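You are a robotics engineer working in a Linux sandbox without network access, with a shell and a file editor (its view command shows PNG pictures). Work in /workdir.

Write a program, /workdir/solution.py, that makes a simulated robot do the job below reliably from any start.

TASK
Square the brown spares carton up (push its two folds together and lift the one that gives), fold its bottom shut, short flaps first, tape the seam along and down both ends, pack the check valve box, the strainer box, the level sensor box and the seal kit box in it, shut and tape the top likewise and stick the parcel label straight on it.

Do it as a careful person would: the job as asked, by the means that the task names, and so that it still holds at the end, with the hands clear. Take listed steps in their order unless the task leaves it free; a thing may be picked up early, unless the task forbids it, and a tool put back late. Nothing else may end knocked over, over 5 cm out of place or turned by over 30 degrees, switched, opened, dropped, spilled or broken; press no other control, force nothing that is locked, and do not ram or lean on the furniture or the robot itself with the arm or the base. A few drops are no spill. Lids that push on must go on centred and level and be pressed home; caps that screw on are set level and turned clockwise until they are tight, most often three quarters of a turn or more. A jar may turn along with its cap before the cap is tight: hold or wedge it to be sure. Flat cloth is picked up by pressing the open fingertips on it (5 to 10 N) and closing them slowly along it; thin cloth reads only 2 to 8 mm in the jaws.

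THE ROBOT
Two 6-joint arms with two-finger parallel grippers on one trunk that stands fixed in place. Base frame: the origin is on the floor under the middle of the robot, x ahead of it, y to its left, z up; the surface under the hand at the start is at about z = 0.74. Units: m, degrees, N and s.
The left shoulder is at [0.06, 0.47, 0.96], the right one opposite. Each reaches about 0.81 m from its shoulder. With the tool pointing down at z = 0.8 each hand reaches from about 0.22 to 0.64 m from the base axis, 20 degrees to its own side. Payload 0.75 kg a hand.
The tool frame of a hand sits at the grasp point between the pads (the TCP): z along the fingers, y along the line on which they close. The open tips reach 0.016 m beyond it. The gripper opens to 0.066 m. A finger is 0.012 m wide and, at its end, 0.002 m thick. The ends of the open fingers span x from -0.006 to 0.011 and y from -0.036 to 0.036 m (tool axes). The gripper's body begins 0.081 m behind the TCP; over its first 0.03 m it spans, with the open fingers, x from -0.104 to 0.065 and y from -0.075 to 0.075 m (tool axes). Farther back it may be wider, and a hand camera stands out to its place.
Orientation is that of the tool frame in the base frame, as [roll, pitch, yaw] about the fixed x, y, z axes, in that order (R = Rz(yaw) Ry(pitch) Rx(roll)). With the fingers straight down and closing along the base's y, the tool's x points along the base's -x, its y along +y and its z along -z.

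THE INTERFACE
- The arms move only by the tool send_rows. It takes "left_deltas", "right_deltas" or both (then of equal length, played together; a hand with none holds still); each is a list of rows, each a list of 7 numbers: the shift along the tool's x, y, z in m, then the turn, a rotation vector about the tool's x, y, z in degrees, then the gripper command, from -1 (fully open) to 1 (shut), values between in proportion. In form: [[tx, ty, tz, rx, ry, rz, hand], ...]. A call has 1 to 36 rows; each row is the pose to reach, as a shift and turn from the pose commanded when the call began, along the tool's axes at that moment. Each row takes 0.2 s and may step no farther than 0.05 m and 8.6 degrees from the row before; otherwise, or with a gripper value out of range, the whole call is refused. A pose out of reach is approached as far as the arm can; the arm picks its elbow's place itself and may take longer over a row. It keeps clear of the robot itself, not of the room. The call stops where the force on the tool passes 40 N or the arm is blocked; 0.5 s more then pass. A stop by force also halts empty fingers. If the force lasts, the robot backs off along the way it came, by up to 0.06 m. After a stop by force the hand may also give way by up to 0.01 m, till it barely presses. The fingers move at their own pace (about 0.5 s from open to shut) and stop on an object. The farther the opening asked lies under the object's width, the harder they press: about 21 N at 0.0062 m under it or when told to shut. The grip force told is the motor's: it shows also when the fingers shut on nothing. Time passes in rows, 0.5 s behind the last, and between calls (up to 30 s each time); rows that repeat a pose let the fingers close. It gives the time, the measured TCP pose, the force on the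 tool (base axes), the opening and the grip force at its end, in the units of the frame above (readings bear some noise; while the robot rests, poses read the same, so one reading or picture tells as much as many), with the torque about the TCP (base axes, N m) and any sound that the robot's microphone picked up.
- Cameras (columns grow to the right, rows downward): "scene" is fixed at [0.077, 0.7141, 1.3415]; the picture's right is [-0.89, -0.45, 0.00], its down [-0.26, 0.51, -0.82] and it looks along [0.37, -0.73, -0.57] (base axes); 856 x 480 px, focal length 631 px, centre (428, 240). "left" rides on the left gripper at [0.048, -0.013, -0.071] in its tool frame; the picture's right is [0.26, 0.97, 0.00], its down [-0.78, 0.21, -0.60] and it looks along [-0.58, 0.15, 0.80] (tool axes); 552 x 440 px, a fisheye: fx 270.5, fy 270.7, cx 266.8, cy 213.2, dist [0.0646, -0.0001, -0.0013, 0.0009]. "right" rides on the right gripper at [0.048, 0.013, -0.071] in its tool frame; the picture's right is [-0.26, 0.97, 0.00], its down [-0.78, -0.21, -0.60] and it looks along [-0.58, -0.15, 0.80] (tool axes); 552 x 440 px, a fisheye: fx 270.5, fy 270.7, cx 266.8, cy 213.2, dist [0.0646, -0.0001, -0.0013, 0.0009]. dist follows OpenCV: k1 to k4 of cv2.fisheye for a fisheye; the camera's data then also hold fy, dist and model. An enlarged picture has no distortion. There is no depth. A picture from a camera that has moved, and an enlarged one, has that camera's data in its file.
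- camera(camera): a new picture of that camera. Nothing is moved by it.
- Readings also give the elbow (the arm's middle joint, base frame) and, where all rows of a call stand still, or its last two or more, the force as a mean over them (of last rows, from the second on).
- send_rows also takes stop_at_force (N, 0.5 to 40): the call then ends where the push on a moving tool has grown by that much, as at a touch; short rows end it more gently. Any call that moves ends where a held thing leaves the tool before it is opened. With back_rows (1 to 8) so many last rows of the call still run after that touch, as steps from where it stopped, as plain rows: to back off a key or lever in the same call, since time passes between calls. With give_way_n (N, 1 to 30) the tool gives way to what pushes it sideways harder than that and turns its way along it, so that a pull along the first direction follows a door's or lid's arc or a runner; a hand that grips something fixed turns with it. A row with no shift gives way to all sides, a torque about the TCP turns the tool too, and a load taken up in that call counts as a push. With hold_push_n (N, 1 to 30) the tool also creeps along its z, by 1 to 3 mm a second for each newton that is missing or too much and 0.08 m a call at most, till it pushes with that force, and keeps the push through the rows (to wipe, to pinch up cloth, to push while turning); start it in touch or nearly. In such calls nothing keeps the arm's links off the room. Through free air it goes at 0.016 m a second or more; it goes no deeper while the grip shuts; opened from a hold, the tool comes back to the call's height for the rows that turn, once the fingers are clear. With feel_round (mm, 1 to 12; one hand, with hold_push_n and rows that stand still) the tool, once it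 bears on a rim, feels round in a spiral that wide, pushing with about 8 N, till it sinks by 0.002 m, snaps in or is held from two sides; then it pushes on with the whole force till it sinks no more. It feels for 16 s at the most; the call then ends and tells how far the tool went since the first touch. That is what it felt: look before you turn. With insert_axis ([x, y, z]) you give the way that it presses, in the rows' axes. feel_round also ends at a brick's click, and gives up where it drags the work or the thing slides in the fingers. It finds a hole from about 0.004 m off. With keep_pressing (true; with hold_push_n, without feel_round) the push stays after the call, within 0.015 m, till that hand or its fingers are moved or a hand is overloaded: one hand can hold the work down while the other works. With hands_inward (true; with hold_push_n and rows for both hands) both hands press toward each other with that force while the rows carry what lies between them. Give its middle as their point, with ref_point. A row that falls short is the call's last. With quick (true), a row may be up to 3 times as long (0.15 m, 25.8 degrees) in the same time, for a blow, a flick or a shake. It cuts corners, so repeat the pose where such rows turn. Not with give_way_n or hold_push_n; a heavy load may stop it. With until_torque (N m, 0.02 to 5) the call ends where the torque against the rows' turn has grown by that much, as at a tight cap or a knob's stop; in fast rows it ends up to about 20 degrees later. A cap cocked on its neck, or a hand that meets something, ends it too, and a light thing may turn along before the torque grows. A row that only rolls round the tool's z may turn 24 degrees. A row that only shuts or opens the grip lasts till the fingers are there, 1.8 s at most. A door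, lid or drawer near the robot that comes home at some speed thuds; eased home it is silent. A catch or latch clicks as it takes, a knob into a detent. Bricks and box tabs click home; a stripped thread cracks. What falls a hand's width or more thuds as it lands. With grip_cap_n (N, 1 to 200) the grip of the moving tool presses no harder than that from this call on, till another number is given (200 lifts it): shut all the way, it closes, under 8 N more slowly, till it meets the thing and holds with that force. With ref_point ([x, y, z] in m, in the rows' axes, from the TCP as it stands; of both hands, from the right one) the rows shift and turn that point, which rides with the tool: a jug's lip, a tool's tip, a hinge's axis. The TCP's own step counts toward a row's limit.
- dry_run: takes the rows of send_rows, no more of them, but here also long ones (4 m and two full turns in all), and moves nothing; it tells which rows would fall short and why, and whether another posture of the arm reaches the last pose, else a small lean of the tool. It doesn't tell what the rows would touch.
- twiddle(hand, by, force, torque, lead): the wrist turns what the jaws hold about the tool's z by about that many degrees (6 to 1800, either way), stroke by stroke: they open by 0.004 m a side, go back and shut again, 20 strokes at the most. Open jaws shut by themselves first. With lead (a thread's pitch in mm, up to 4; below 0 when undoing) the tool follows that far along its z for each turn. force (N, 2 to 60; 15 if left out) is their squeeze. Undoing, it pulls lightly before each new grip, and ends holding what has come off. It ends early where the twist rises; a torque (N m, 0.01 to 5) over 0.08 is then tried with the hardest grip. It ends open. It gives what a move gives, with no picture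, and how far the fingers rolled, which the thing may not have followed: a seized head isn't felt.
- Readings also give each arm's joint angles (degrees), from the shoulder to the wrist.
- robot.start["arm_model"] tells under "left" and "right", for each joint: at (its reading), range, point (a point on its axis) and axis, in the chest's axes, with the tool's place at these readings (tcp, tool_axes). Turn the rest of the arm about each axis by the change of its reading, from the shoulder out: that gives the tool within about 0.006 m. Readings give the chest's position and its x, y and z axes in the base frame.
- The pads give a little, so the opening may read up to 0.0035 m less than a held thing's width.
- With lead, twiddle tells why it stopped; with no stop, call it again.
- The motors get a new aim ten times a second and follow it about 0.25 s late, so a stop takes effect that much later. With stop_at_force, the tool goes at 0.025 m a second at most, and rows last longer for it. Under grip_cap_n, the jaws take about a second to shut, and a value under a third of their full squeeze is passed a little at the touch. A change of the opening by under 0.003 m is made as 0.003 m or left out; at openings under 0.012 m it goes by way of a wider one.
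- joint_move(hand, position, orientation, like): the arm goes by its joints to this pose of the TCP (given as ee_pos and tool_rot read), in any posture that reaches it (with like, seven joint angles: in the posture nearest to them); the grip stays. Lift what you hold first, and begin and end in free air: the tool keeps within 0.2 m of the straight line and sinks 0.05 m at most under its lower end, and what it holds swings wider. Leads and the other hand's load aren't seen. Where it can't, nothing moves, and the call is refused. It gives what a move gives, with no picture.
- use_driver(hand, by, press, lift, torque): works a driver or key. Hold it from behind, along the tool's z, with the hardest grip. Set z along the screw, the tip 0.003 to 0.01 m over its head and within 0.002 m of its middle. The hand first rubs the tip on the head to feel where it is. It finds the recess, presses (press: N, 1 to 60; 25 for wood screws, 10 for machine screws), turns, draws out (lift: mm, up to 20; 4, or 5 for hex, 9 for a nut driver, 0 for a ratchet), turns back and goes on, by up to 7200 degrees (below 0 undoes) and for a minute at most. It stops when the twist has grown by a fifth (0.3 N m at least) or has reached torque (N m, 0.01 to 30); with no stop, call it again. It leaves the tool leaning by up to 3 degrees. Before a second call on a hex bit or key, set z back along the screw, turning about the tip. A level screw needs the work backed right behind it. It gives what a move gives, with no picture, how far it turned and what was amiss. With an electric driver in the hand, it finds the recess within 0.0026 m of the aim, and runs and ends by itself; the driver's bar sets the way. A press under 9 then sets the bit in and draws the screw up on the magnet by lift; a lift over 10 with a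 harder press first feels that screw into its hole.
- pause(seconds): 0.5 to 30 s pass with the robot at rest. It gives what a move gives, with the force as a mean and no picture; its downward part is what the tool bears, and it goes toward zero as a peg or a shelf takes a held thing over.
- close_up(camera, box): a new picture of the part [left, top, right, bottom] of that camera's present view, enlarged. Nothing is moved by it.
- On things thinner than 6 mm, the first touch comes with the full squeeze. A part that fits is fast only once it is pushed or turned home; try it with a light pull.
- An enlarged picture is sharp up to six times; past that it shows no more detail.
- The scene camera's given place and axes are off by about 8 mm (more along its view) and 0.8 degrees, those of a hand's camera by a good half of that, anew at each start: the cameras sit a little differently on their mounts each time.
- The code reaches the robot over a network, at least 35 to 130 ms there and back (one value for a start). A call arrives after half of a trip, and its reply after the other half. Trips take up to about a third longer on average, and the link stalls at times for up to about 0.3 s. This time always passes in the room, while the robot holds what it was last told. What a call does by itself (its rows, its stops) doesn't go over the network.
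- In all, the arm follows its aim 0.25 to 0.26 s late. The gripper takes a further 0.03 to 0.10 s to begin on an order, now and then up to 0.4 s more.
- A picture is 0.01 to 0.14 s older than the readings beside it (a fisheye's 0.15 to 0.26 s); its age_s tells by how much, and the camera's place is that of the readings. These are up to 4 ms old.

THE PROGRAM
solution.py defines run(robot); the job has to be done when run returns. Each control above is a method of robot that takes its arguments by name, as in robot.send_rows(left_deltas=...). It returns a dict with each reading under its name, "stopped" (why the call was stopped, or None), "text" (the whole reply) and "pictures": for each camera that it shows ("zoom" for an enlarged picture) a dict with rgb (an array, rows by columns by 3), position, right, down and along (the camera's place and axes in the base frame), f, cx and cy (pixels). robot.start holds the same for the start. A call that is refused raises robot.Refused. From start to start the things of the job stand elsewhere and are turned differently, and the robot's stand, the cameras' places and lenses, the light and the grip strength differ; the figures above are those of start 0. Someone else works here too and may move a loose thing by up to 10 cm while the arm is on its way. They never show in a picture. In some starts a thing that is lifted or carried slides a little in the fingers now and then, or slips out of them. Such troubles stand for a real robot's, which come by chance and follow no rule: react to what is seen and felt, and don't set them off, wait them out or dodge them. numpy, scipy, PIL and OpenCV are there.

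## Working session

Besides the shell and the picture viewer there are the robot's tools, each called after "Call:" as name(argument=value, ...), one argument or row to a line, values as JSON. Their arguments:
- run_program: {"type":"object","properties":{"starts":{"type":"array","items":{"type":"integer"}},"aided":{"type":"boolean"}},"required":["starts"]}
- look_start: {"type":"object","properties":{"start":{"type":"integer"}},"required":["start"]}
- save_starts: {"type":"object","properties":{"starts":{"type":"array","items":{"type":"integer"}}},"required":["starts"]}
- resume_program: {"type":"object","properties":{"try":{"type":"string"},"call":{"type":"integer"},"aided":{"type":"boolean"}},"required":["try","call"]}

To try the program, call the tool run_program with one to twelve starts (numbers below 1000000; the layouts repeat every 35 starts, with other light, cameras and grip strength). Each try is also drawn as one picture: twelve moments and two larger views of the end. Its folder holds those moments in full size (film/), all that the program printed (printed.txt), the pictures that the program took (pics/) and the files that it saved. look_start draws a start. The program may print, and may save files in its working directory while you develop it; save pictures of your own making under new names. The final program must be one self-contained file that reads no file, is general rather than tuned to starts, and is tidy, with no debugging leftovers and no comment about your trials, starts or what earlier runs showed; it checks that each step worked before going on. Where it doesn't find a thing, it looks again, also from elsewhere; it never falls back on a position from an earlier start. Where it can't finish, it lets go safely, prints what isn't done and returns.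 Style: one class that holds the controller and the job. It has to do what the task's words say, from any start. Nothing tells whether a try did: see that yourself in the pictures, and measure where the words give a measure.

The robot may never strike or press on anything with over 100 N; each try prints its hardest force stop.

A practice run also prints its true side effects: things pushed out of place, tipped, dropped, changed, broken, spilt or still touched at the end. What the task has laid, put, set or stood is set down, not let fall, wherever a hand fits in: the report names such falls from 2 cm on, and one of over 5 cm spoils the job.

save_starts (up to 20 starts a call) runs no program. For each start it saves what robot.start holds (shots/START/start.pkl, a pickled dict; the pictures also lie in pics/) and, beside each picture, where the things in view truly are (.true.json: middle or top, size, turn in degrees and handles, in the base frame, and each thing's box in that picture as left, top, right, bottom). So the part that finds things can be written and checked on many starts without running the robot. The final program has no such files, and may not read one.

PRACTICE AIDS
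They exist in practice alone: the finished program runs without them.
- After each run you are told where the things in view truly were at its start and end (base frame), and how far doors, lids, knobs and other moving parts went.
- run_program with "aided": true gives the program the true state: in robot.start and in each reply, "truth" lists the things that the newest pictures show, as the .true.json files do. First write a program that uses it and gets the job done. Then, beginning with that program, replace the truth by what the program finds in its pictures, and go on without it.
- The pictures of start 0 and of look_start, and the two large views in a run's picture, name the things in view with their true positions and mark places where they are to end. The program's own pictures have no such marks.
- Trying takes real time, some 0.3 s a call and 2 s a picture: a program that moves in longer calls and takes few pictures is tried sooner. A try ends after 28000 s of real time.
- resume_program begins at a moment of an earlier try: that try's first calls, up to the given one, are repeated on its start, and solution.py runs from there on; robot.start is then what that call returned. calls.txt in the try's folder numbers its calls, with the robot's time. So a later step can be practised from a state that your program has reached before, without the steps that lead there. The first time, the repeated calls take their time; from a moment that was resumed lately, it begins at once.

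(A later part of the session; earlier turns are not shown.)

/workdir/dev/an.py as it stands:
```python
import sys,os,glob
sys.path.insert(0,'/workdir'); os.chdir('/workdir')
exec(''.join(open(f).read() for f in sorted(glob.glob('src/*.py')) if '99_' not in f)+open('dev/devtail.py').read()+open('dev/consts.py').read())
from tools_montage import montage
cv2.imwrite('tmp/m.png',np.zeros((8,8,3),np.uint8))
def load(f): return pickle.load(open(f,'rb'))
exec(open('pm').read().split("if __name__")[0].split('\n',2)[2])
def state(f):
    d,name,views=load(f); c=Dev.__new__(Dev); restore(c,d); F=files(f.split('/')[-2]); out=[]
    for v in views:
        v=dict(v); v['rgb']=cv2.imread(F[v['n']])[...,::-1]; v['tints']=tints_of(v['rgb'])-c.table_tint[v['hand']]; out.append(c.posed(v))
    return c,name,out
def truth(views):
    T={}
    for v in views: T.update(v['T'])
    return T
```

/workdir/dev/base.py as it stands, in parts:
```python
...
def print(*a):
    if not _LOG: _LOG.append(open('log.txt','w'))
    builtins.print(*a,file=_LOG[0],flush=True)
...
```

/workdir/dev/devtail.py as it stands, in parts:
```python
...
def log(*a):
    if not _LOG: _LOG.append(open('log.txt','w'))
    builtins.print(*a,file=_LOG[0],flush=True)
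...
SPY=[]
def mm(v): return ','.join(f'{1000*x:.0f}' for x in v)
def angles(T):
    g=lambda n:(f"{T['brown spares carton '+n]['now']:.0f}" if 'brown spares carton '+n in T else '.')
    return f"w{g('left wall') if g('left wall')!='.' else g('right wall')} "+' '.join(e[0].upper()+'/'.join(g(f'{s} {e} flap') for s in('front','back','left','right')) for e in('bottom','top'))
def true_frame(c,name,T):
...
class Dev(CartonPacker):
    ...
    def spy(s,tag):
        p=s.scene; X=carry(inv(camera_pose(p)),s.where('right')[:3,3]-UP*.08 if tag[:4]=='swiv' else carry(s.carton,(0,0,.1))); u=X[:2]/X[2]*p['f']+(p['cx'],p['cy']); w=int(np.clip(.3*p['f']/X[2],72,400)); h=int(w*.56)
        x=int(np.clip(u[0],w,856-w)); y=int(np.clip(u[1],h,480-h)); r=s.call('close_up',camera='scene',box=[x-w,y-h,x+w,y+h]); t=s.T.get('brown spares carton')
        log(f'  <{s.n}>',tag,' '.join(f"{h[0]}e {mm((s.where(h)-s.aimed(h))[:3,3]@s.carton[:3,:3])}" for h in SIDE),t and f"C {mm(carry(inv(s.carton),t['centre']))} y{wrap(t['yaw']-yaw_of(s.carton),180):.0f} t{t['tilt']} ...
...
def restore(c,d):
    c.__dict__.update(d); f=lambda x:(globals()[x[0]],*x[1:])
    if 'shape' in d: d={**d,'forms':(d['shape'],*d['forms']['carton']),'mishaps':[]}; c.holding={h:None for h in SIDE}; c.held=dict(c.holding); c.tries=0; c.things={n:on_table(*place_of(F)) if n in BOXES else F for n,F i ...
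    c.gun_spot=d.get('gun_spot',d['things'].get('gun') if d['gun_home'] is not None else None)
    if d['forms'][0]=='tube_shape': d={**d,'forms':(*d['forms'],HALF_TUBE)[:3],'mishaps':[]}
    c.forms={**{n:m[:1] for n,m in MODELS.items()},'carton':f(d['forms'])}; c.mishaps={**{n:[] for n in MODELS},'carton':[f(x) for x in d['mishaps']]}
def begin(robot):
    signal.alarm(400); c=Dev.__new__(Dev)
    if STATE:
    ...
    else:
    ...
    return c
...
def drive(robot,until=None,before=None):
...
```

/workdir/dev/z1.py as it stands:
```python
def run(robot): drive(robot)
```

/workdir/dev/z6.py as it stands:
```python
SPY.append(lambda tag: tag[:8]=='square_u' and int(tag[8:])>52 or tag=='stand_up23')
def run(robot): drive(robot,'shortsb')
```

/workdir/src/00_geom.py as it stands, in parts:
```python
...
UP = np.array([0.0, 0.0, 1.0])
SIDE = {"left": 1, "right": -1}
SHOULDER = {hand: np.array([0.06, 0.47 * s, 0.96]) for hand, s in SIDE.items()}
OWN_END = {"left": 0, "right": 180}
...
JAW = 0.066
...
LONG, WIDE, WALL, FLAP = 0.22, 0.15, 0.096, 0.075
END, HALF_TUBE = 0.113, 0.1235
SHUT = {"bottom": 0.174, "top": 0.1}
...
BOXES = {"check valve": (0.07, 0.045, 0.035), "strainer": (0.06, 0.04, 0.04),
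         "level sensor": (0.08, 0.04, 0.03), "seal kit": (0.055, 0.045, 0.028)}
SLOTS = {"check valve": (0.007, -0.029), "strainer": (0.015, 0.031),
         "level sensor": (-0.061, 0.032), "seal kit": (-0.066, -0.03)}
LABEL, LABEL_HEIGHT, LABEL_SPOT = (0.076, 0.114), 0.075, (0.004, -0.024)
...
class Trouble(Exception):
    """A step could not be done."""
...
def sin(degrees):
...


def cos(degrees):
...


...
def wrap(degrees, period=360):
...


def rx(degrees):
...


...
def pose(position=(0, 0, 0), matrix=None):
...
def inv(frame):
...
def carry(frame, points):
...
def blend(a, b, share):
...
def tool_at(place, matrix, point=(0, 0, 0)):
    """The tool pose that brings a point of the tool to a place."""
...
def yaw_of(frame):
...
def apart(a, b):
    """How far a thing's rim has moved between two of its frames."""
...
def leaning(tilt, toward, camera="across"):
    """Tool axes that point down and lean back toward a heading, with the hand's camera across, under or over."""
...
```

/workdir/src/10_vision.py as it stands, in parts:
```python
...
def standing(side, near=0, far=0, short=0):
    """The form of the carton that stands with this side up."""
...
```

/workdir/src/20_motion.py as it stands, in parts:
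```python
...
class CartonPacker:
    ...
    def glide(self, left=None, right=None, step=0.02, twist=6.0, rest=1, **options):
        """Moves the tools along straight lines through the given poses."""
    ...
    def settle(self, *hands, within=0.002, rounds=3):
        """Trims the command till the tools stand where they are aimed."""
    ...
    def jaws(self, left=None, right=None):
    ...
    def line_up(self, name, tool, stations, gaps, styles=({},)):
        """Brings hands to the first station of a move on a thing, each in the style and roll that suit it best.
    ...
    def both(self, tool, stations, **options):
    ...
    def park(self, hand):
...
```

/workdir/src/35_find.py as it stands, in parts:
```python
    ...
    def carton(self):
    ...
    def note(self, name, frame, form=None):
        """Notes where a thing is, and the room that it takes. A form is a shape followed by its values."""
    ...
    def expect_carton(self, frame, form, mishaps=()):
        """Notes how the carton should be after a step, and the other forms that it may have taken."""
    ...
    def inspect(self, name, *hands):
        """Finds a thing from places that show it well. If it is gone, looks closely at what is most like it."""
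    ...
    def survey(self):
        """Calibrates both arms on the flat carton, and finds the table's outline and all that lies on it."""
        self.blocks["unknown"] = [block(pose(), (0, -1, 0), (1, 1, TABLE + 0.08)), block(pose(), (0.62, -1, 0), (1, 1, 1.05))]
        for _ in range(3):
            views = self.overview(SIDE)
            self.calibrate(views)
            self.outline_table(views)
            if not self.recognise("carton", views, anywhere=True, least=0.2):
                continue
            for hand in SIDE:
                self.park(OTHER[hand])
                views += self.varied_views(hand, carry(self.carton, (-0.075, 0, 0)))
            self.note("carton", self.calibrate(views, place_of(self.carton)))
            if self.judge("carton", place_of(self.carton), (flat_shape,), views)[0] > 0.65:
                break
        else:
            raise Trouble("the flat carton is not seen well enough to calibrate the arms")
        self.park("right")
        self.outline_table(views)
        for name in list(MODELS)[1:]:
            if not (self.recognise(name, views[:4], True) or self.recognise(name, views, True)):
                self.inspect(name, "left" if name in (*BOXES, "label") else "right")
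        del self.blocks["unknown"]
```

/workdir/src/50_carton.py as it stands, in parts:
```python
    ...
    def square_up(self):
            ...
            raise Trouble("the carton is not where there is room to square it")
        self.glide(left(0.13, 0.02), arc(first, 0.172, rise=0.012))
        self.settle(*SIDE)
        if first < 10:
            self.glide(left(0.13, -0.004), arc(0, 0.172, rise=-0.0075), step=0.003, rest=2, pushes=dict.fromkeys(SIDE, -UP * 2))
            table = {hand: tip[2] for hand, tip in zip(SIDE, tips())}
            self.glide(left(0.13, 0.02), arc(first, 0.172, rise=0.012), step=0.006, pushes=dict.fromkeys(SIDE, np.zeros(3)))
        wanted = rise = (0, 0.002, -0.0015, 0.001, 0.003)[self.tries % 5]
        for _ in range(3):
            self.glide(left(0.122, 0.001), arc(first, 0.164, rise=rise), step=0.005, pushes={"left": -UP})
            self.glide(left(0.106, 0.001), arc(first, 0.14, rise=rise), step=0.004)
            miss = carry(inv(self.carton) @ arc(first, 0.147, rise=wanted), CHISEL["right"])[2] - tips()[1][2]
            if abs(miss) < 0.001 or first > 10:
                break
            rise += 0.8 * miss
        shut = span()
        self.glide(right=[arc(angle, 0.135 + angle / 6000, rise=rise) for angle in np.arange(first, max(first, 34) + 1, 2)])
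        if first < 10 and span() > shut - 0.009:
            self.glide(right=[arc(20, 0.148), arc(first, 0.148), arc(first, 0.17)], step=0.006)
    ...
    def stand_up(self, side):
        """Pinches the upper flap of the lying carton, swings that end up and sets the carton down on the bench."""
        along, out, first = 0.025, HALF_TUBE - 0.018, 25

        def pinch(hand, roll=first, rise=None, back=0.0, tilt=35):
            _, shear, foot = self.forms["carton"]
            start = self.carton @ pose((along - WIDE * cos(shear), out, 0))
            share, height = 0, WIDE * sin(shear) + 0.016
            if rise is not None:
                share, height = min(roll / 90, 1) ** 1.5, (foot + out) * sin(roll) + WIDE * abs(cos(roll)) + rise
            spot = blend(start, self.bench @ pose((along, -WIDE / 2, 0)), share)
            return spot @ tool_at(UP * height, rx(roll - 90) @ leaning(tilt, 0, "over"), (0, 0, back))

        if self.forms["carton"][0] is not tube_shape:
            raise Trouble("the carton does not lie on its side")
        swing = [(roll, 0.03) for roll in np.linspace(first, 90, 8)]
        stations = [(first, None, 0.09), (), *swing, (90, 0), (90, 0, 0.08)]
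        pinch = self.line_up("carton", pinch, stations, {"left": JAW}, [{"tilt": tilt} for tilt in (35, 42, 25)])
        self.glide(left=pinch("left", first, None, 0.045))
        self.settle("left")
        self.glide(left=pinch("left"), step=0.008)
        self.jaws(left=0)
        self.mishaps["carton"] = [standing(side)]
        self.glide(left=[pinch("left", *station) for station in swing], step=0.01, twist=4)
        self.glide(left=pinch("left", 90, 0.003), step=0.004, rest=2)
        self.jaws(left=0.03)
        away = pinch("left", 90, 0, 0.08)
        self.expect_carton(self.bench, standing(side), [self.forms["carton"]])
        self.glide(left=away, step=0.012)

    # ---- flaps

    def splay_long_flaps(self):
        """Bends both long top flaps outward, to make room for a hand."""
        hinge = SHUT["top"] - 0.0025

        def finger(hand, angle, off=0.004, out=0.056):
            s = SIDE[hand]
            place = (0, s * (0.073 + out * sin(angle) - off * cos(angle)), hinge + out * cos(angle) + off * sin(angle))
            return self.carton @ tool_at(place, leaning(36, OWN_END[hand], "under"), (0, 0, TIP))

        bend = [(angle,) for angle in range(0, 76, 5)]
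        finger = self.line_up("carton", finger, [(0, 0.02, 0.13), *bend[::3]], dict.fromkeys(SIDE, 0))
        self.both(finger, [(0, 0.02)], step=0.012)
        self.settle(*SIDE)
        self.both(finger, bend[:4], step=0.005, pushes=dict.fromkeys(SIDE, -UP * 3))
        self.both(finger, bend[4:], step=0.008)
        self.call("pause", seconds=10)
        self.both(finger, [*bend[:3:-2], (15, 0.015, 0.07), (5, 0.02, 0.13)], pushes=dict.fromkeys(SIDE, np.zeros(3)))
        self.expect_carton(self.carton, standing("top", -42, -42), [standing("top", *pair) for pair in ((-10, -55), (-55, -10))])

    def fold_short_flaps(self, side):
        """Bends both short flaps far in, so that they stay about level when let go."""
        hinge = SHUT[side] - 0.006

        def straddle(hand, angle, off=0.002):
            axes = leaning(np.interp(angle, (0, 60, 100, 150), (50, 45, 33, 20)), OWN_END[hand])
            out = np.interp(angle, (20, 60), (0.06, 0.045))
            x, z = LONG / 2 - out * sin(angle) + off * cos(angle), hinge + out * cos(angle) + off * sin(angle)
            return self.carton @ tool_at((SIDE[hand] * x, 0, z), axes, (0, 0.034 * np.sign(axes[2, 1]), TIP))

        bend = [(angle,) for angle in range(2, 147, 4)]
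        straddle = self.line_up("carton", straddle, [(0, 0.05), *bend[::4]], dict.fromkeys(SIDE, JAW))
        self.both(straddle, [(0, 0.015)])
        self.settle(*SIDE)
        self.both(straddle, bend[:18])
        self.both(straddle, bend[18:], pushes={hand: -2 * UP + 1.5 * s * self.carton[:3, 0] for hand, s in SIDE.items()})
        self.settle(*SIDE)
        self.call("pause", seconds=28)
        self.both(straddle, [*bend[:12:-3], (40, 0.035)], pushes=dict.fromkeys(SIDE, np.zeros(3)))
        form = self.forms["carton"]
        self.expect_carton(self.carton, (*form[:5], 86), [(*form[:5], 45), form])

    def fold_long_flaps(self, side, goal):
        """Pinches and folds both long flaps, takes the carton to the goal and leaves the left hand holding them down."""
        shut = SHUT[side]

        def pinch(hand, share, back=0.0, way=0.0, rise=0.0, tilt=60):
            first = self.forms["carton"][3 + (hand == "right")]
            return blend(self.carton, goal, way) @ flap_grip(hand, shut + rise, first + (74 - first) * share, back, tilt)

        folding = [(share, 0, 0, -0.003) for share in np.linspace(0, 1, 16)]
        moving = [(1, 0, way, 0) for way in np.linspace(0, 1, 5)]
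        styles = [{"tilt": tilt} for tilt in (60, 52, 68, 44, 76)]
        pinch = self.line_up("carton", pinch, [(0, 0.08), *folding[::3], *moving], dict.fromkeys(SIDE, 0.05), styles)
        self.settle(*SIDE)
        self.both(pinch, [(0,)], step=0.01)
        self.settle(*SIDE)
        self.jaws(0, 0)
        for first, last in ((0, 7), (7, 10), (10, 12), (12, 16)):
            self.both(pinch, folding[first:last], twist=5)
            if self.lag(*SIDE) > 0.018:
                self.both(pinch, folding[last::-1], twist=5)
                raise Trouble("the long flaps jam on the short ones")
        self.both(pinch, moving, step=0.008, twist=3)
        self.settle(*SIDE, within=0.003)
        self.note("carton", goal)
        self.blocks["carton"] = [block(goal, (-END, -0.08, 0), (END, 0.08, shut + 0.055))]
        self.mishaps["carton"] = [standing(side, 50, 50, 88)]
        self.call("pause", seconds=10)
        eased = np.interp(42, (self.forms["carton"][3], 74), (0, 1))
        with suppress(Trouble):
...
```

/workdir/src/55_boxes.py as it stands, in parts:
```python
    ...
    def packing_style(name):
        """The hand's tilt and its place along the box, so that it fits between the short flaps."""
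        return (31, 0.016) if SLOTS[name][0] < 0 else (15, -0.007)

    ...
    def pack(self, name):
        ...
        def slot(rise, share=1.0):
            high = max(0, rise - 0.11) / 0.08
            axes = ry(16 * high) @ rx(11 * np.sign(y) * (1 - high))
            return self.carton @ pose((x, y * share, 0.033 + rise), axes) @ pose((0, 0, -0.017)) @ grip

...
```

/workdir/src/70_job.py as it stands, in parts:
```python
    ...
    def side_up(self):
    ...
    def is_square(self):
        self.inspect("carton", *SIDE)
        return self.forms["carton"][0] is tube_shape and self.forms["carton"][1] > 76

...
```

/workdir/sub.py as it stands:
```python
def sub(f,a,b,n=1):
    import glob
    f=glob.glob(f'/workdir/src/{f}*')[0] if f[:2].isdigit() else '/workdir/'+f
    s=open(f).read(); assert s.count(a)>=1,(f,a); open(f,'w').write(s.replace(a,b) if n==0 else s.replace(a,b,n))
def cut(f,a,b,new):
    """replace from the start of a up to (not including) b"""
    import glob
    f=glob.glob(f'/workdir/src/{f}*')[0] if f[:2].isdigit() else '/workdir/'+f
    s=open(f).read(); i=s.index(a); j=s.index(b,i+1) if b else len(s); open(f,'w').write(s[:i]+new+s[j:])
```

```bash
cd /workdir; export OMP_NUM_THREADS=1; cat > tmp/t8.py <<'E'
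exec(open('/workdir/dev/an.py').read())
for run in sorted(glob.glob('runs/064_start*')):
    fs=sorted(glob.glob(run+'/r*in.pkl'))
    if not fs: continue
    d,name,views=load(fs[-1]); T=truth(views); c=Dev.__new__(Dev); restore(c,d); F=true_frame(c,'carton',T)
    o=run[-2:]
    for n in BOXES:
        t=T.get(n+' box'); o+=f" {n[:5]} "+(f"{mm(carry(inv(F),t['centre']))} y{wrap(t['yaw']-yaw_of(F),180):.0f} t{t['tilt']}" if t else '-')
    print(o); os.system(f"grep -B1 '== shortst' {run}/log.txt | head -1 | cut -c1-130; grep 'lag fold_l' {run}/log.txt | tail -4 | tr '\\n' ' '; echo")
E
timeout 200 python3 tmp/t8.py; ./pm 064_start40 3 0.8 413 415 431
```

```text
 [431] carto ins 77 mv 7,-1,0 err 1,1,0,-0 form [-2, -47, -42, 82] w87 B90/90/90/90 T-40/-41/77/83
 lag fold_l 4  lag fold_l 6  lag fold_l 16  lag fold_l 29 
 [402] carto ins 77 mv -1,-1,1 err -4,5,1,-0 form [-1, -42, -41, 84] w88 B90/90/90/90 T-40/-40/88/83
 lag fold_l 5  lag fold_l 10  lag fold_l 11  lag fold_l 14 
 [382] carto ins 74 mv -2,-0,0 err -3,-6,1,0 form [-2, -44, -41, 84] w88 B90/90/90/90 T-40/-41/87/83
 lag fold_l 5  lag fold_l 8  lag fold_l 9  lag fold_l 12 
 [398] carto ins 77 mv -1,-2,0 err -3,-5,1,0 form [-2, -46, -43, 83] w88 B90/90/90/90 T-41/-42/86/84
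 lag fold_l 4  lag fold_l 8  lag fold_l 9  lag fold_l 10 
 [391] carto ins 79 mv 0,1,0 err -1,1,3,-0 form [-2, -42, -44, 85] w88 B90/90/90/90 T-41/-40/87/83
 lag fold_l 5  lag fold_l 7  lag fold_l 9  lag fold_l 13 
40 check 5,-31,23 y0 t3 strai 23,35,26 y-1 t5 level -64,37,22 y4 t0 seal  -69,-30,21 y-3 t0
46 check 1,-30,21 y3 t0 strai 13,35,26 y-1 t4 level -59,33,22 y2 t0 seal  -65,-30,21 y-1 t0
49 check 9,-29,23 y1 t3 strai 16,34,26 y-1 t4 level -66,33,22 y5 t0 seal  -70,-32,21 y1 t0
51 check 3,-30,23 y1 t3 strai 14,33,26 y0 t4 level -62,34,22 y0 t0 seal  -68,-35,21 y1 t0
57 check 1,-31,23 y1 t3 strai 16,35,26 y-1 t4 level -61,36,22 y0 t0 seal  -72,-31,21 y-2 t0
```

View /workdir/tmp/m.png

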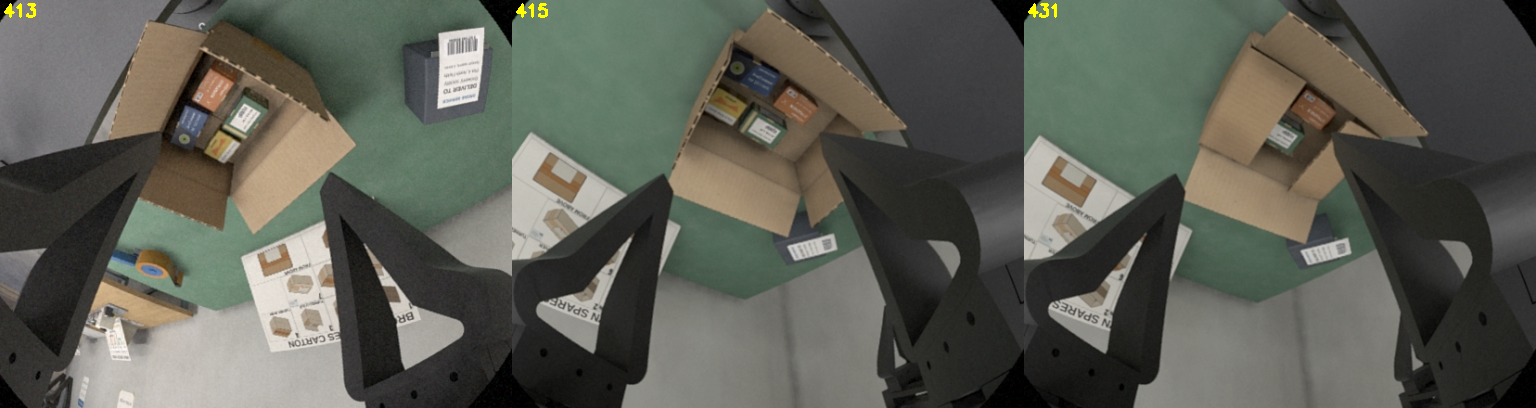

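```bash
cd /workdir; export OMP_NUM_THREADS=1; cat > tmp/e18.py <<'E'
from sub import *
sub('50','''    # ---- flaps
''','''    def fetch_carton(self):
        """Drags the carton back to its place by a flap, if it has strayed."""
        goal = self.bench if self.side_up() else self.flat_place

        def pinch(hand, back, way=0.0, flap=1, tilt=30):
            if self.side_up():
                _, shut, _, *angles = self.forms["carton"]
                edge = pose((0, flap * 0.073, shut - 0.0025), rx(flap * angles[flap < 0])) @ pose(UP * (FLAP - 0.018))
            else:
                shear = self.forms["carton"][1]
                edge = pose((-WIDE * cos(shear), HALF_TUBE - 0.018, WIDE * sin(shear) + 0.016), rx(-65))
            grip = tool_at((SIDE[hand] * 0.03, 0, 0), leaning(tilt, OWN_END[hand], "over"), (0, 0, back))
            return blend(self.carton, goal, way) @ edge @ grip

        for _ in range(3):
            flaps = [s for s, angle in zip((1, -1), self.forms["carton"][3:] or [0]) if angle < 30]
            if not flaps or apart(self.carton, goal) < (0.03 if self.tries else 0.06):
                return
            hand = min(SIDE, key=lambda hand: np.linalg.norm(self.carton[:3, 3] - SHOULDER[hand]))
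            moving = [(0, way) for way in np.linspace(0, 1, 5)]
            styles = [{"flap": flap, "tilt": tilt} for tilt in (30, 45, 10) for flap in flaps]
            grip = partial(self.line_up("carton", pinch, [(0.08,), *moving, (0.07, 1)], {hand: JAW}, styles), hand)
            self.glide(**{hand: grip(0.04)})
            self.settle(hand)
            self.glide(**{hand: grip(0)}, step=0.008)
            self.jaws(**{hand: 0})
            self.glide(**{hand: [grip(*station) for station in moving]}, step=0.008, twist=2.5)
            self.settle(hand, within=0.003)
            self.jaws(**{hand: 0.04})
            self.glide(**{hand: grip(0.07, 1)}, step=0.012)
            self.note("carton", goal)
            self.inspect("carton", *SIDE)

    # ---- flaps
''')
sub('50','''        hinge = SHUT["top"] - 0.0025
''','''        self.fetch_carton()
        hinge = SHUT["top"] - 0.0025
''')
sub('50','''        hinge = SHUT[side] - 0.006
''','''        self.fetch_carton()
        hinge = SHUT[side] - 0.006
''')
sub('50','''        shut = SHUT[side]

        def pinch(hand, share''','''        self.fetch_carton()
        shut = SHUT[side]

        def pinch(hand, share''')
sub('50','''            raise Trouble("the carton does not lie on its side")
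''','''            raise Trouble("the carton does not lie on its side")
        if self.tries > 1:
            self.fetch_carton()
''')
sub('50','''        self.call("pause", seconds=28)
''','''        for _ in range(3):
            self.call("pause", seconds=30)
''')
sub('50','''                self.both(pinch, folding[last::-1], twist=5)
                raise''','''                slack = np.interp(-5, (np.mean(self.forms["carton"][3:5]), 74), (0, 1))
                self.both(pinch, [(share,) for share in np.linspace(folding[last - 1][0], slack, 6)], twist=5)
                self.jaws(0.04, 0.04)
                self.both(pinch, [(slack, 0.08)], step=0.012)
                self.expect_carton(self.carton, standing(side, -5, -5, 80))
                raise''')
sub('70','''        self.park("right")
        for name in BOXES:''','''        self.fetch_carton()
        self.park("right")
        for name in BOXES:''')
E
PYTHONPATH=. python3 tmp/e18.py; cat > dev/z7.py <<'E'
SPY.append(lambda tag: tag[:8]=='fold_sho')
def run(robot):
    c=begin(robot); old=Dev.call
    def call(s,name,**k):
        r=old(s,name,**k)
        if name=='pause': s.spy('pause')
        return r
    Dev.call=call
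    drive(robot,'tapet')
E
./mk dev/z7.py 064_start40 pack; cat mockall
```

```text
resume call 415
#!/bin/bash
# ./mockall "0 2 4" "8 11"
cd /workdir; export OMP_NUM_THREADS=1
timeout 550 python3 dev/mock.py $1 > tmp/o1.txt & M=1 timeout 550 python3 dev/mock.py $2 > tmp/o2.txt; wait
cat tmp/o1.txt tmp/o2.txt | cut -c1-220; cat tmp/mock/log.txt tmp/mock1/log.txt | tr '\n' ' ' | sed 's/START/\n/g; s/  */ /g' | cut -c1-500
```

Call:
resume_program(
  try="064_start40",
  call=415,
  aided=true,
)

```text
start 40: the program ran to its end; ended at 1598 s after 196 calls; force stops 1, the hardest at 40 N; side effects: none; picture: runs/065_start40/film.png
truly, at the start (base frame, m): brown spares carton middle [0.413, -0.105, 0.742], turned -58.0 degrees; check valve box middle [0.31, 0.074, 0.757], turned -7.0 degrees; brown spares carton inside top [0.378, -0.128, 0.818], turned -58.0 degrees; strainer box middle [0.603, 0.164, 0.76], turned 20.0 degrees; level sensor box middle [0.354, 0.213, 0.755], turned 88.0 degrees; seal kit box middle [0.503, 0.161, 0.754], turned 14.0 degrees; parcel label middle [0.485, 0.315, 0.815], turned -114.0 degrees; brown spares carton left bottom flap middle [0.325, -0.12, 0.748], turned to 0.0 degrees (shut 90.0, open 0.0); brown spares carton left wall middle [0.394, -0.076, 0.748], turned to 2.0 degrees (shut 90.0, open 0.0); brown spares carton front bottom flap middle [0.34, -0.151, 0.742], turned to 0.0 degrees (shut 90.0, open 0.0); label feeder middle [0.508, 0.304, 0.777], turned -114.0 degrees; brown spares carton left top flap middle [0.464, -0.032, 0.748], turned to 0.0 degrees (shut 90.0, open 0.0); brown spares carton front top flap middle [0.486, -0.059, 0.742], turned to 0.0 degrees (shut 90.0, open 0.0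); brown spares carton back bottom flap middle [0.42, -0.278, 0.751], turned to 0.0 degrees (shut 90.0, open 0.0); brown spares carton back wall middle [0.493, -0.232, 0.751], turned to 178.0 degrees (shut 90.0, open 0.0); brown spares carton back top flap middle [0.566, -0.186, 0.751], turned to 0.0 degrees (shut 90.0, open 0.0)
truly, at the end (base frame, m): brown spares carton middle [0.447, -0.177, 0.79], turned -53.0 degrees; check valve box middle [0.41, -0.205, 0.761], turned -52.0 degrees; parcel label middle [0.485, 0.315, 0.815], turned -114.0 degrees; brown spares carton right top flap middle [0.43, -0.282, 0.834], turned to 90.0 degrees (shut 90.0, open 0.0); brown spares carton left top flap middle [0.342, -0.164, 0.834], turned to 90.0 degrees (shut 90.0, open 0.0); brown spares carton left wall middle [0.319, -0.134, 0.79], turned to 89.4 degrees (shut 90.0, open 0.0); brown spares carton right wall middle [0.453, -0.313, 0.79], turned to 89.4 degrees (shut 90.0, open 0.0); blue tape gun middle [0.473, -0.456, 0.769], turned 18.0 degrees; brown spares carton back top flap middle [0.355, -0.247, 0.838], turned to 90.1 degrees (shut 90.0, open 0.0); brown spares carton left bottom flap middle [0.342, -0.164, 0.745], turned to 89.7 degrees (shut 90.0, open 0.0); brown spares carton front top flap middle [0.416, -0.2, 0.838], turned to 90.3 degrees (shut 90.0, open 0.0); brown spares carton back wall middle [0.325, -0.27, 0.79], turned to 90.6 degrees (shut 90.0, open 0.0); brown spares carton back bottom flap middle [0.355, -0.247, 0.742], turned to 90.0 degrees (shut 90.0, open 0.0); carton leaflet middle [0.795, -0.145, 0.873], turned -94.0 degrees; label feeder middle [0.508, 0.304, 0.777], turned -114.0 degrees
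truly, parts that move: brown spares carton left bottom flap turns from 90 (shut) to 0 (open) degrees: 0 at the start, 0 to 145.4 on the way, 89.7 at the end; brown spares carton left wall turns from 90 (shut) to 0 (open) degrees: 2 at the start, 2 to 135 on the way, 89.4 at the end; brown spares carton front bottom flap turns from 90 (shut) to 0 (open) degrees: 0 at the start, -0.4 to 90.3 on the way, 90 at the end; brown spares carton left top flap turns from 90 (shut) to 0 (open) degrees: 0 at the start, 0 to 149.1 on the way, 90 at the end; brown spares carton front top flap turns from 90 (shut) to 0 (open) degrees: 0 at the start, -69.8 to 90.3 on the way, 90.3 at the end; brown spares carton back bottom flap turns from 90 (shut) to 0 (open) degrees: 0 at the start, -12.2 to 90.3 on the way, 90 at the end; brown spares carton back wall turns from 90 (shut) to 0 (open) degrees: 178 at the start, 45 to 178 on the way, 90.6 at the end; brown spares carton back top flap turns from 90 (shut) to 0 (open) degrees: 0 at the start, -72 to 90.3 on the way, 90.1 at the end
Trouble: the long flaps jam on the short ones.
Trouble: the long flaps jam on the short ones.
```

```bash
cd /workdir; cut -c1-150 runs/065_start40/log.txt | grep -v "rip\|tape 1" | sed 's/B[0-9./]* //' | head -90
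```

```text
 [419] carto clo 59 mv 0,1,0 err 2,2,1,-1 form [-2, -46, -43, 0] w88 T-40/-41/-0/-0
  <421> fold_sho13 le 1,-1,-1 re 0,1,-1 C 2,-78,49 y1 t90 w88 T-40/-41/-0/-0  
  <423> fold_sho15 le -2,-1,6 re 1,-1,6 C 2,-78,49 y1 t90 w88 T-40/-41/62/60  
  <425> fold_sho16 le -8,-0,8 re 4,-0,2 C 2,-78,49 y1 t90 w87 T././127/138  
  <430> pause le -6,-0,8 re 5,0,2 C 4,-78,49 y-0 t90 w87 T././128/138  
  <432> pause le -5,0,7 re 5,1,2 C 4,-78,49 y-0 t90 w87 T././128/138  
  <434> pause le -5,0,8 re 5,1,2 C 4,-78,49 y-0 t90 w87 T././128/138  
  <436> fold_sho20 le 11,2,-17 re -9,0,-7 C 9,-76,49 y-0 t90 w87 T-40/-41/77/93  
 [440] carto ins 76 mv 6,0,0 err 1,-1,-0,0 form [-2, -47, -42, 86] w87 T-40/-41/77/93
== shortst tries 1 call 440 t 1061 wall 883
 [444] carto clo 60 mv -0,2,-2 err 0,1,-1,-1 form [-2, -41, -40, 86] w87 T-40/-41/77/93
 lag fold_l 7
 lag fold_l 15
 lag fold_l 27
 TROUBLE 456 the long flaps jam on the short ones ['shut_and2095', 'fold_lon1567']
 [462] carto ins 74 mv 3,4,-0 err 0,4,-2,0 form [-2, -4, -11, 80] w89 T-6/-4/77/83
 [464] gun ins 72 mv -0,-0,-0 err -5,3,-1,-0
 [468] carto clo 61 mv 2,-1,-0 err 3,3,-1,-0 form [0, -4, -9, 80] w89 T-6/-4/77/83
  <470> fold_sho13 le 2,-1,-1 re -3,2,-2 C -1,-80,51 y0 t90 w89 T-6/-4/77/83  
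  <473> fold_sho15 le 0,0,-0 re 2,-0,2 C -1,-80,51 y0 t90 w89 T-6/-4/77/83  
  <475> fold_sho16 le -9,-0,9 re 5,-0,2 C 0,-80,51 y0 t90 w89 T././128/138  
  <480> pause le -7,-0,9 re 5,1,2 C 1,-79,51 y0 t90 w89 T././128/138  
  <482> pause le -7,-0,9 re 5,1,2 C 1,-79,51 y0 t90 w89 T././128/138  
  <484> pause le -7,-1,10 re 6,1,2 C 2,-79,51 y0 t90 w89 T././128/138  
  <486> fold_sho20 le 12,5,-19 re -6,-1,-7 C 15,-76,51 y2 t90 w89 T-6/-4/77/84  
 [490] carto clo 60 mv 13,1,2 err 2,-1,-0,-0 form [0, -7, -6, 86] w89 T-6/-4/77/84
 lag fold_l 13
 lag fold_l 27
 TROUBLE 499 the long flaps jam on the short ones ['shut_and2095', 'fold_lon1567']
 [505] carto ins 69 mv -5,2,-2 err 0,3,-3,-0 form [-1, -4, -8, 80] w89 T-3/-4/77/83
 [507] gun ins 73 mv -0,-0,0 err -5,3,-1,-0
 [511] carto clo 62 mv 1,-1,0 err 1,2,-1,-0 form [-1, -4, -7, 80] w89 T-3/-4/77/83
  <513> fold_sho13 le -0,1,2 re -2,1,-1 C 0,-79,51 y0 t90 w89 T-3/-4/77/83  
  <516> fold_sho15 le 1,-1,-1 re 1,1,1 C 0,-79,51 y0 t90 w89 T-3/-4/77/83  
  <518> fold_sho16 le 2,-0,-2 re 4,1,2 C 0,-79,51 y0 t90 w89 T././149/138  
  <523> pause le -1,1,-2 re 3,0,3 C 0,-79,51 y0 t90 w89 T././147/138  
  <525> pause le -0,1,-3 re 3,-1,3 C 0,-79,51 y0 t90 w89 T././148/138  
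  <527> pause le -0,1,-4 re 3,-1,3 C -0,-80,51 y0 t90 w89 T././148/138  
  <529> fold_sho20 le 1,1,-3 re -5,-1,-8 C -1,-80,51 y0 t90 w89 T-3/-4/90/84  
 [533] carto clo 60 mv -1,-1,-0 err 2,2,-1,-1 form [0, -6, -5, 86] w89 T-3/-4/90/84
 lag fold_l 7
 lag fold_l 8
 lag fold_l 11
 STOP 540 fold_lon18 stopped in row 5 (left hand): the force on the tool passed its limit at 40 N (the readings are from after the 
 lag fold_l 15
  <548> pause le 0,2,-0 re -2,-2,4 C -6,-79,53 y-2 t91 w89 T69/73/90/89  
 [564] carto ins 84 mv 1,6,-3 err 4,5,2,-0 form [-1, 90, 90, 90] w90 T90/90/90/90
 [566] gun clo 65 mv 2,-0,-0 err -3,3,1,-0
 [573] held -44,-14,-6 [-1.9 -9.5  1. ] roller mv 20,-9,-21 err c -6,1,-2 h -9,1,-1
 ~ 595 tape_sea63 1snap
 [597] held -45,-15,-6 [ 1.2  1.5 -1.5] roller mv -4,5,4 err c -7,2,-3 h -10,2,-3
 [607] carto ins 41/32/41/7/8/31/5/8 mv -2,-3,-2 err 2,2,-0,-2 form [-2, 87, 89, 90] w89 T90/90/90/90
== tapet tries 3 call 611 t 1598 wall 1491
```

```bash
cd /workdir; export OMP_NUM_THREADS=1; cat > tmp/t8.py <<'E'
exec(open('/workdir/dev/an.py').read())
for run in sorted(glob.glob('runs/064_start*')+glob.glob('runs/05[78]_start*')):
    if not glob.glob(run+'/r*in.pkl'): continue
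    last=None; o=run[5:]
    for f in sorted(glob.glob(run+'/r*cart.pkl')):
        d,name,views=load(f); T=truth(views)
        if 'strainer' in d['things'] or 'carton' not in d['things']: continue
        c=Dev.__new__(Dev); restore(c,d); F=true_frame(c,'carton',T)
        if F is None or c.forms['carton'][0] is not standing_shape or c.forms['carton'][5]>30: continue
        s=''
        for n in BOXES:
            t=T.get(n+' box'); s+=(f" {1000*carry(inv(F),t['centre'])[0]:.0f}" if t and n not in d['things'] else ' -')
        if s!=last: o+=' |'+s
        last=s
    print(o)
E
timeout 200 python3 tmp/t8.py
```

```text
057_start2 | - 161 - - | 3 161 - - | 4 162 -59 - | 4 162 -59 -62 | 3 13 -60 -62
057_start21 | 8 13 - - | 9 13 -60 - | 8 13 -61 -69
057_start8 | 7 13 - - | 6 12 -65 - | 6 12 -64 -66
064_start40 | 5 22 - - | 5 23 -64 - | 5 23 -64 -69
064_start46 | 1 13 - - | 1 14 -59 - | 1 13 -59 -65
064_start49 | 9 16 - - | 9 15 -66 - | 9 16 -66 -70
064_start51 | 3 15 - - | 3 15 -61 - | 3 14 -62 -68
064_start57 | 1 16 - - | 1 16 -61 - | 1 16 -61 -72
```

```bash
cd /workdir; export OMP_NUM_THREADS=1; cat > tmp/e19.py <<'E'
from sub import *
sub('50','''        for _ in range(3):
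            self.call("pause", seconds=30)
''','''        self.call("pause", seconds=28)
        self.trim = {hand: np.zeros(6) for hand in SIDE}
''')
sub('00','"strainer": (0.015, 0.031)','"strainer": (0.012, 0.031)')
sub('00','"level sensor": (-0.061, 0.032)','"level sensor": (-0.065, 0.032)')
sub('55','pose((x, y * share, 0.033 + rise), axes)','pose((x * (1 - 0.25 * high), y * share, 0.033 + rise), axes)')
sub('55','(31, 0.016) if','(31, 0.018) if')
sub('70','''self.forms["carton"][1] > 76''','''82 - 2 * self.tries < self.forms["carton"][1] < 104''')
E
PYTHONPATH=. python3 tmp/e19.py; timeout 280 ./mockall "27 18 32" "19 33 5" 2>&1 | tail -30; ./mk dev/z6.py
```

```text
27 ok t=327
18 ok t=327
32 ok t=327
19 ok t=327
33 ok t=327
5 ok t=327

 27 <426> pause le 0,0,-0 re -1,-0,-0 C -136,-96,1 y-26 t0 w2 B0/0/0/-0 T././0/. <428> pause le 0,0,-0 re -1,-0,-0 C -136,-96,1 y-26 t0 w2 B0/0/0/-0 T././0/. <430> pause le 0,0,-0 re -1,-0,-0 C -136,-96,1 y-26 t0 w2 B0/0/0/-0 T././0/. <452> pause le -0,1,2 re -2,1,0 C 38,-115,2 y-55 t0 w2 B0/0/0/-0 T././0/. tapet {l stand fold_lon: -2, r stand tape_sea: -6} 
 18 <426> pause le 0,0,-0 re -1,-0,-0 C -193,39,1 y-11 t0 w2 B0/0/0/. T0/0/0/. <427> pause le 0,0,-0 re -1,-0,-0 C -193,39,1 y-11 t0 w2 B0/0/0/. T0/0/0/. <429> pause le 0,0,-0 re -1,-0,-0 C -193,39,1 y-11 t0 w2 B0/0/0/. T0/0/0/. <430> pause le 0,0,-0 re -1,-0,-0 C -193,39,1 y-11 t0 w2 B0/0/0/. T0/0/0/. <432> pause le 0,0,-0 re -1,-0,-0 C -193,39,1 y-11 t0 w2 B0/0/0/. T0/0/0/. <433> pause le 0,0,-0 re -1,-0,-0 C -193,39,1 y-11 t0 w2 B0/0/0/. T0/0/0/. <455> pause le -0,1,2 re -2,1,0 C 52,31,2 y-40
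 32 <426> pause le 0,0,-0 re -1,-0,-0 None w2 B0/0/0/-0 T0/./0/. <427> pause le 0,0,-0 re -1,-0,-0 None w2 B0/0/0/-0 T0/./0/. <428> pause le 0,0,-0 re -1,-0,-0 None w2 B0/0/0/-0 T0/./0/. <430> pause le 0,0,-0 re -1,-0,-0 None w2 B0/0/0/-0 T0/./0/. <431> pause le 0,0,-0 re -1,-0,-0 None w2 B0/0/0/-0 T0/./0/. <432> pause le 0,0,-0 re -1,-0,-0 None w2 B0/0/0/-0 T0/./0/. <434> pause le 0,0,-0 re -1,-0,-0 None w2 B0/0/0/-0 T0/./0/. <435> pause le 0,0,-0 re -1,-0,-0 None w2 B0/0/0/-0 T0/./0/. <436> pa
 19 <426> pause le 0,0,-0 re -1,-0,-0 C -155,-154,1 y-11 t0 w2 B0/0/0/-0 T./0/./. <428> pause le 0,0,-0 re -1,-0,-0 C -155,-154,1 y-11 t0 w2 B0/0/0/-0 T./0/./. <430> pause le 0,0,-0 re -1,-0,-0 C -155,-154,1 y-11 t0 w2 B0/0/0/-0 T./0/./. <452> pause le -0,1,2 re -2,1,0 C -8,-157,2 y-40 t0 w2 B0/0/0/-0 T./0/./. tapet {l stand fold_lon: -2, r stand tape_sea: -6} 
 33 <426> pause le 0,0,-0 re -1,-0,-0 C -151,-46,1 y-20 t0 w2 B0/0/0/-0 T0/0/./. <427> pause le 0,0,-0 re -1,-0,-0 C -151,-46,1 y-20 t0 w2 B0/0/0/-0 T0/0/./. <429> pause le 0,0,-0 re -1,-0,-0 C -151,-46,1 y-20 t0 w2 B0/0/0/-0 T0/0/./. <430> pause le 0,0,-0 re -1,-0,-0 C -151,-46,1 y-20 t0 w2 B0/0/0/-0 T0/0/./. <432> pause le 0,0,-0 re -1,-0,-0 C -151,-46,1 y-20 t0 w2 B0/0/0/-0 T0/0/./. <433> pause le 0,0,-0 re -1,-0,-0 C -151,-46,1 y-20 t0 w2 B0/0/0/-0 T0/0/./. <455> pause le -0,1,2 re -2,1,0 C 
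 5 <426> pause le 0,0,-0 re -1,-0,-0 C -117,-63,1 y21 t0 w2 B0/0/0/-0 T0/./0/. <427> pause le 0,0,-0 re -1,-0,-0 C -117,-63,1 y21 t0 w2 B0/0/0/-0 T0/./0/. <428> pause le 0,0,-0 re -1,-0,-0 C -117,-63,1 y21 t0 w2 B0/0/0/-0 T0/./0/. <430> pause le 0,0,-0 re -1,-0,-0 C -117,-63,1 y21 t0 w2 B0/0/0/-0 T0/./0/. <431> pause le 0,0,-0 re -1,-0,-0 C -117,-63,1 y21 t0 w2 B0/0/0/-0 T0/./0/. <432> pause le 0,0,-0 re -1,-0,-0 C -117,-63,1 y21 t0 w2 B0/0/0/-0 T0/./0/. <434> pause le 0,0,-0 re -1,-0,-0 C -117,
```

```bash
cd /workdir; sed -i 's|^cd /workdir; export OMP_NUM_THREADS=1|cd /workdir; export OMP_NUM_THREADS=1; ./mk dev/z1.py|' mockall; timeout 280 ./mockall "27 18 32" "19 33 5" 2>&1 | tail -30; ./mk dev/z6.py
```

```text
27 ok t=1112
18 ok t=1124
32 FAILED ValueError('matmul: Input operand 0 does not have enough dimensions (has 0, gufunc core with signature (n?,k),(k,m?)->(n?,m?) requires 1)') ['attempt2170', 'survey1219', 'recognise2254', 'note1131']
19 ok t=1143
33 ok t=1189
5 ok t=1160

 27 places [(0.45, -0.12, 75), (0.33, -0.11, 93), (0.34, -0.02, 100)] edge 0.21 tapet {r stand tape_sea: -4} 
 18 places [(0.33, -0.2, 90), (0.3, -0.18, 93), (0.3, -0.06, 100)] edge 0.22 square {r gun square_u: 0, l label square_u: 1} tapet {r stand tape_sea: -4} 
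 32 
 19 places [(0.51, -0.12, 90), (0.41, -0.09, 93), (0.39, -0.03, 93)] edge 0.32 tapet {r stand tape_sea: -4} 
 33 places [(0.4, -0.14, 81), (0.32, -0.08, 100), (0.36, -0.05, 100)] edge 0.22 tapet {r stand tape_sea: -4} 
 5 places [(0.41, -0.1, 122), (0.38, -0.08, 93), (0.36, -0.05, 100)] edge 0.22 tapet {r stand tape_sea: -4} 
```

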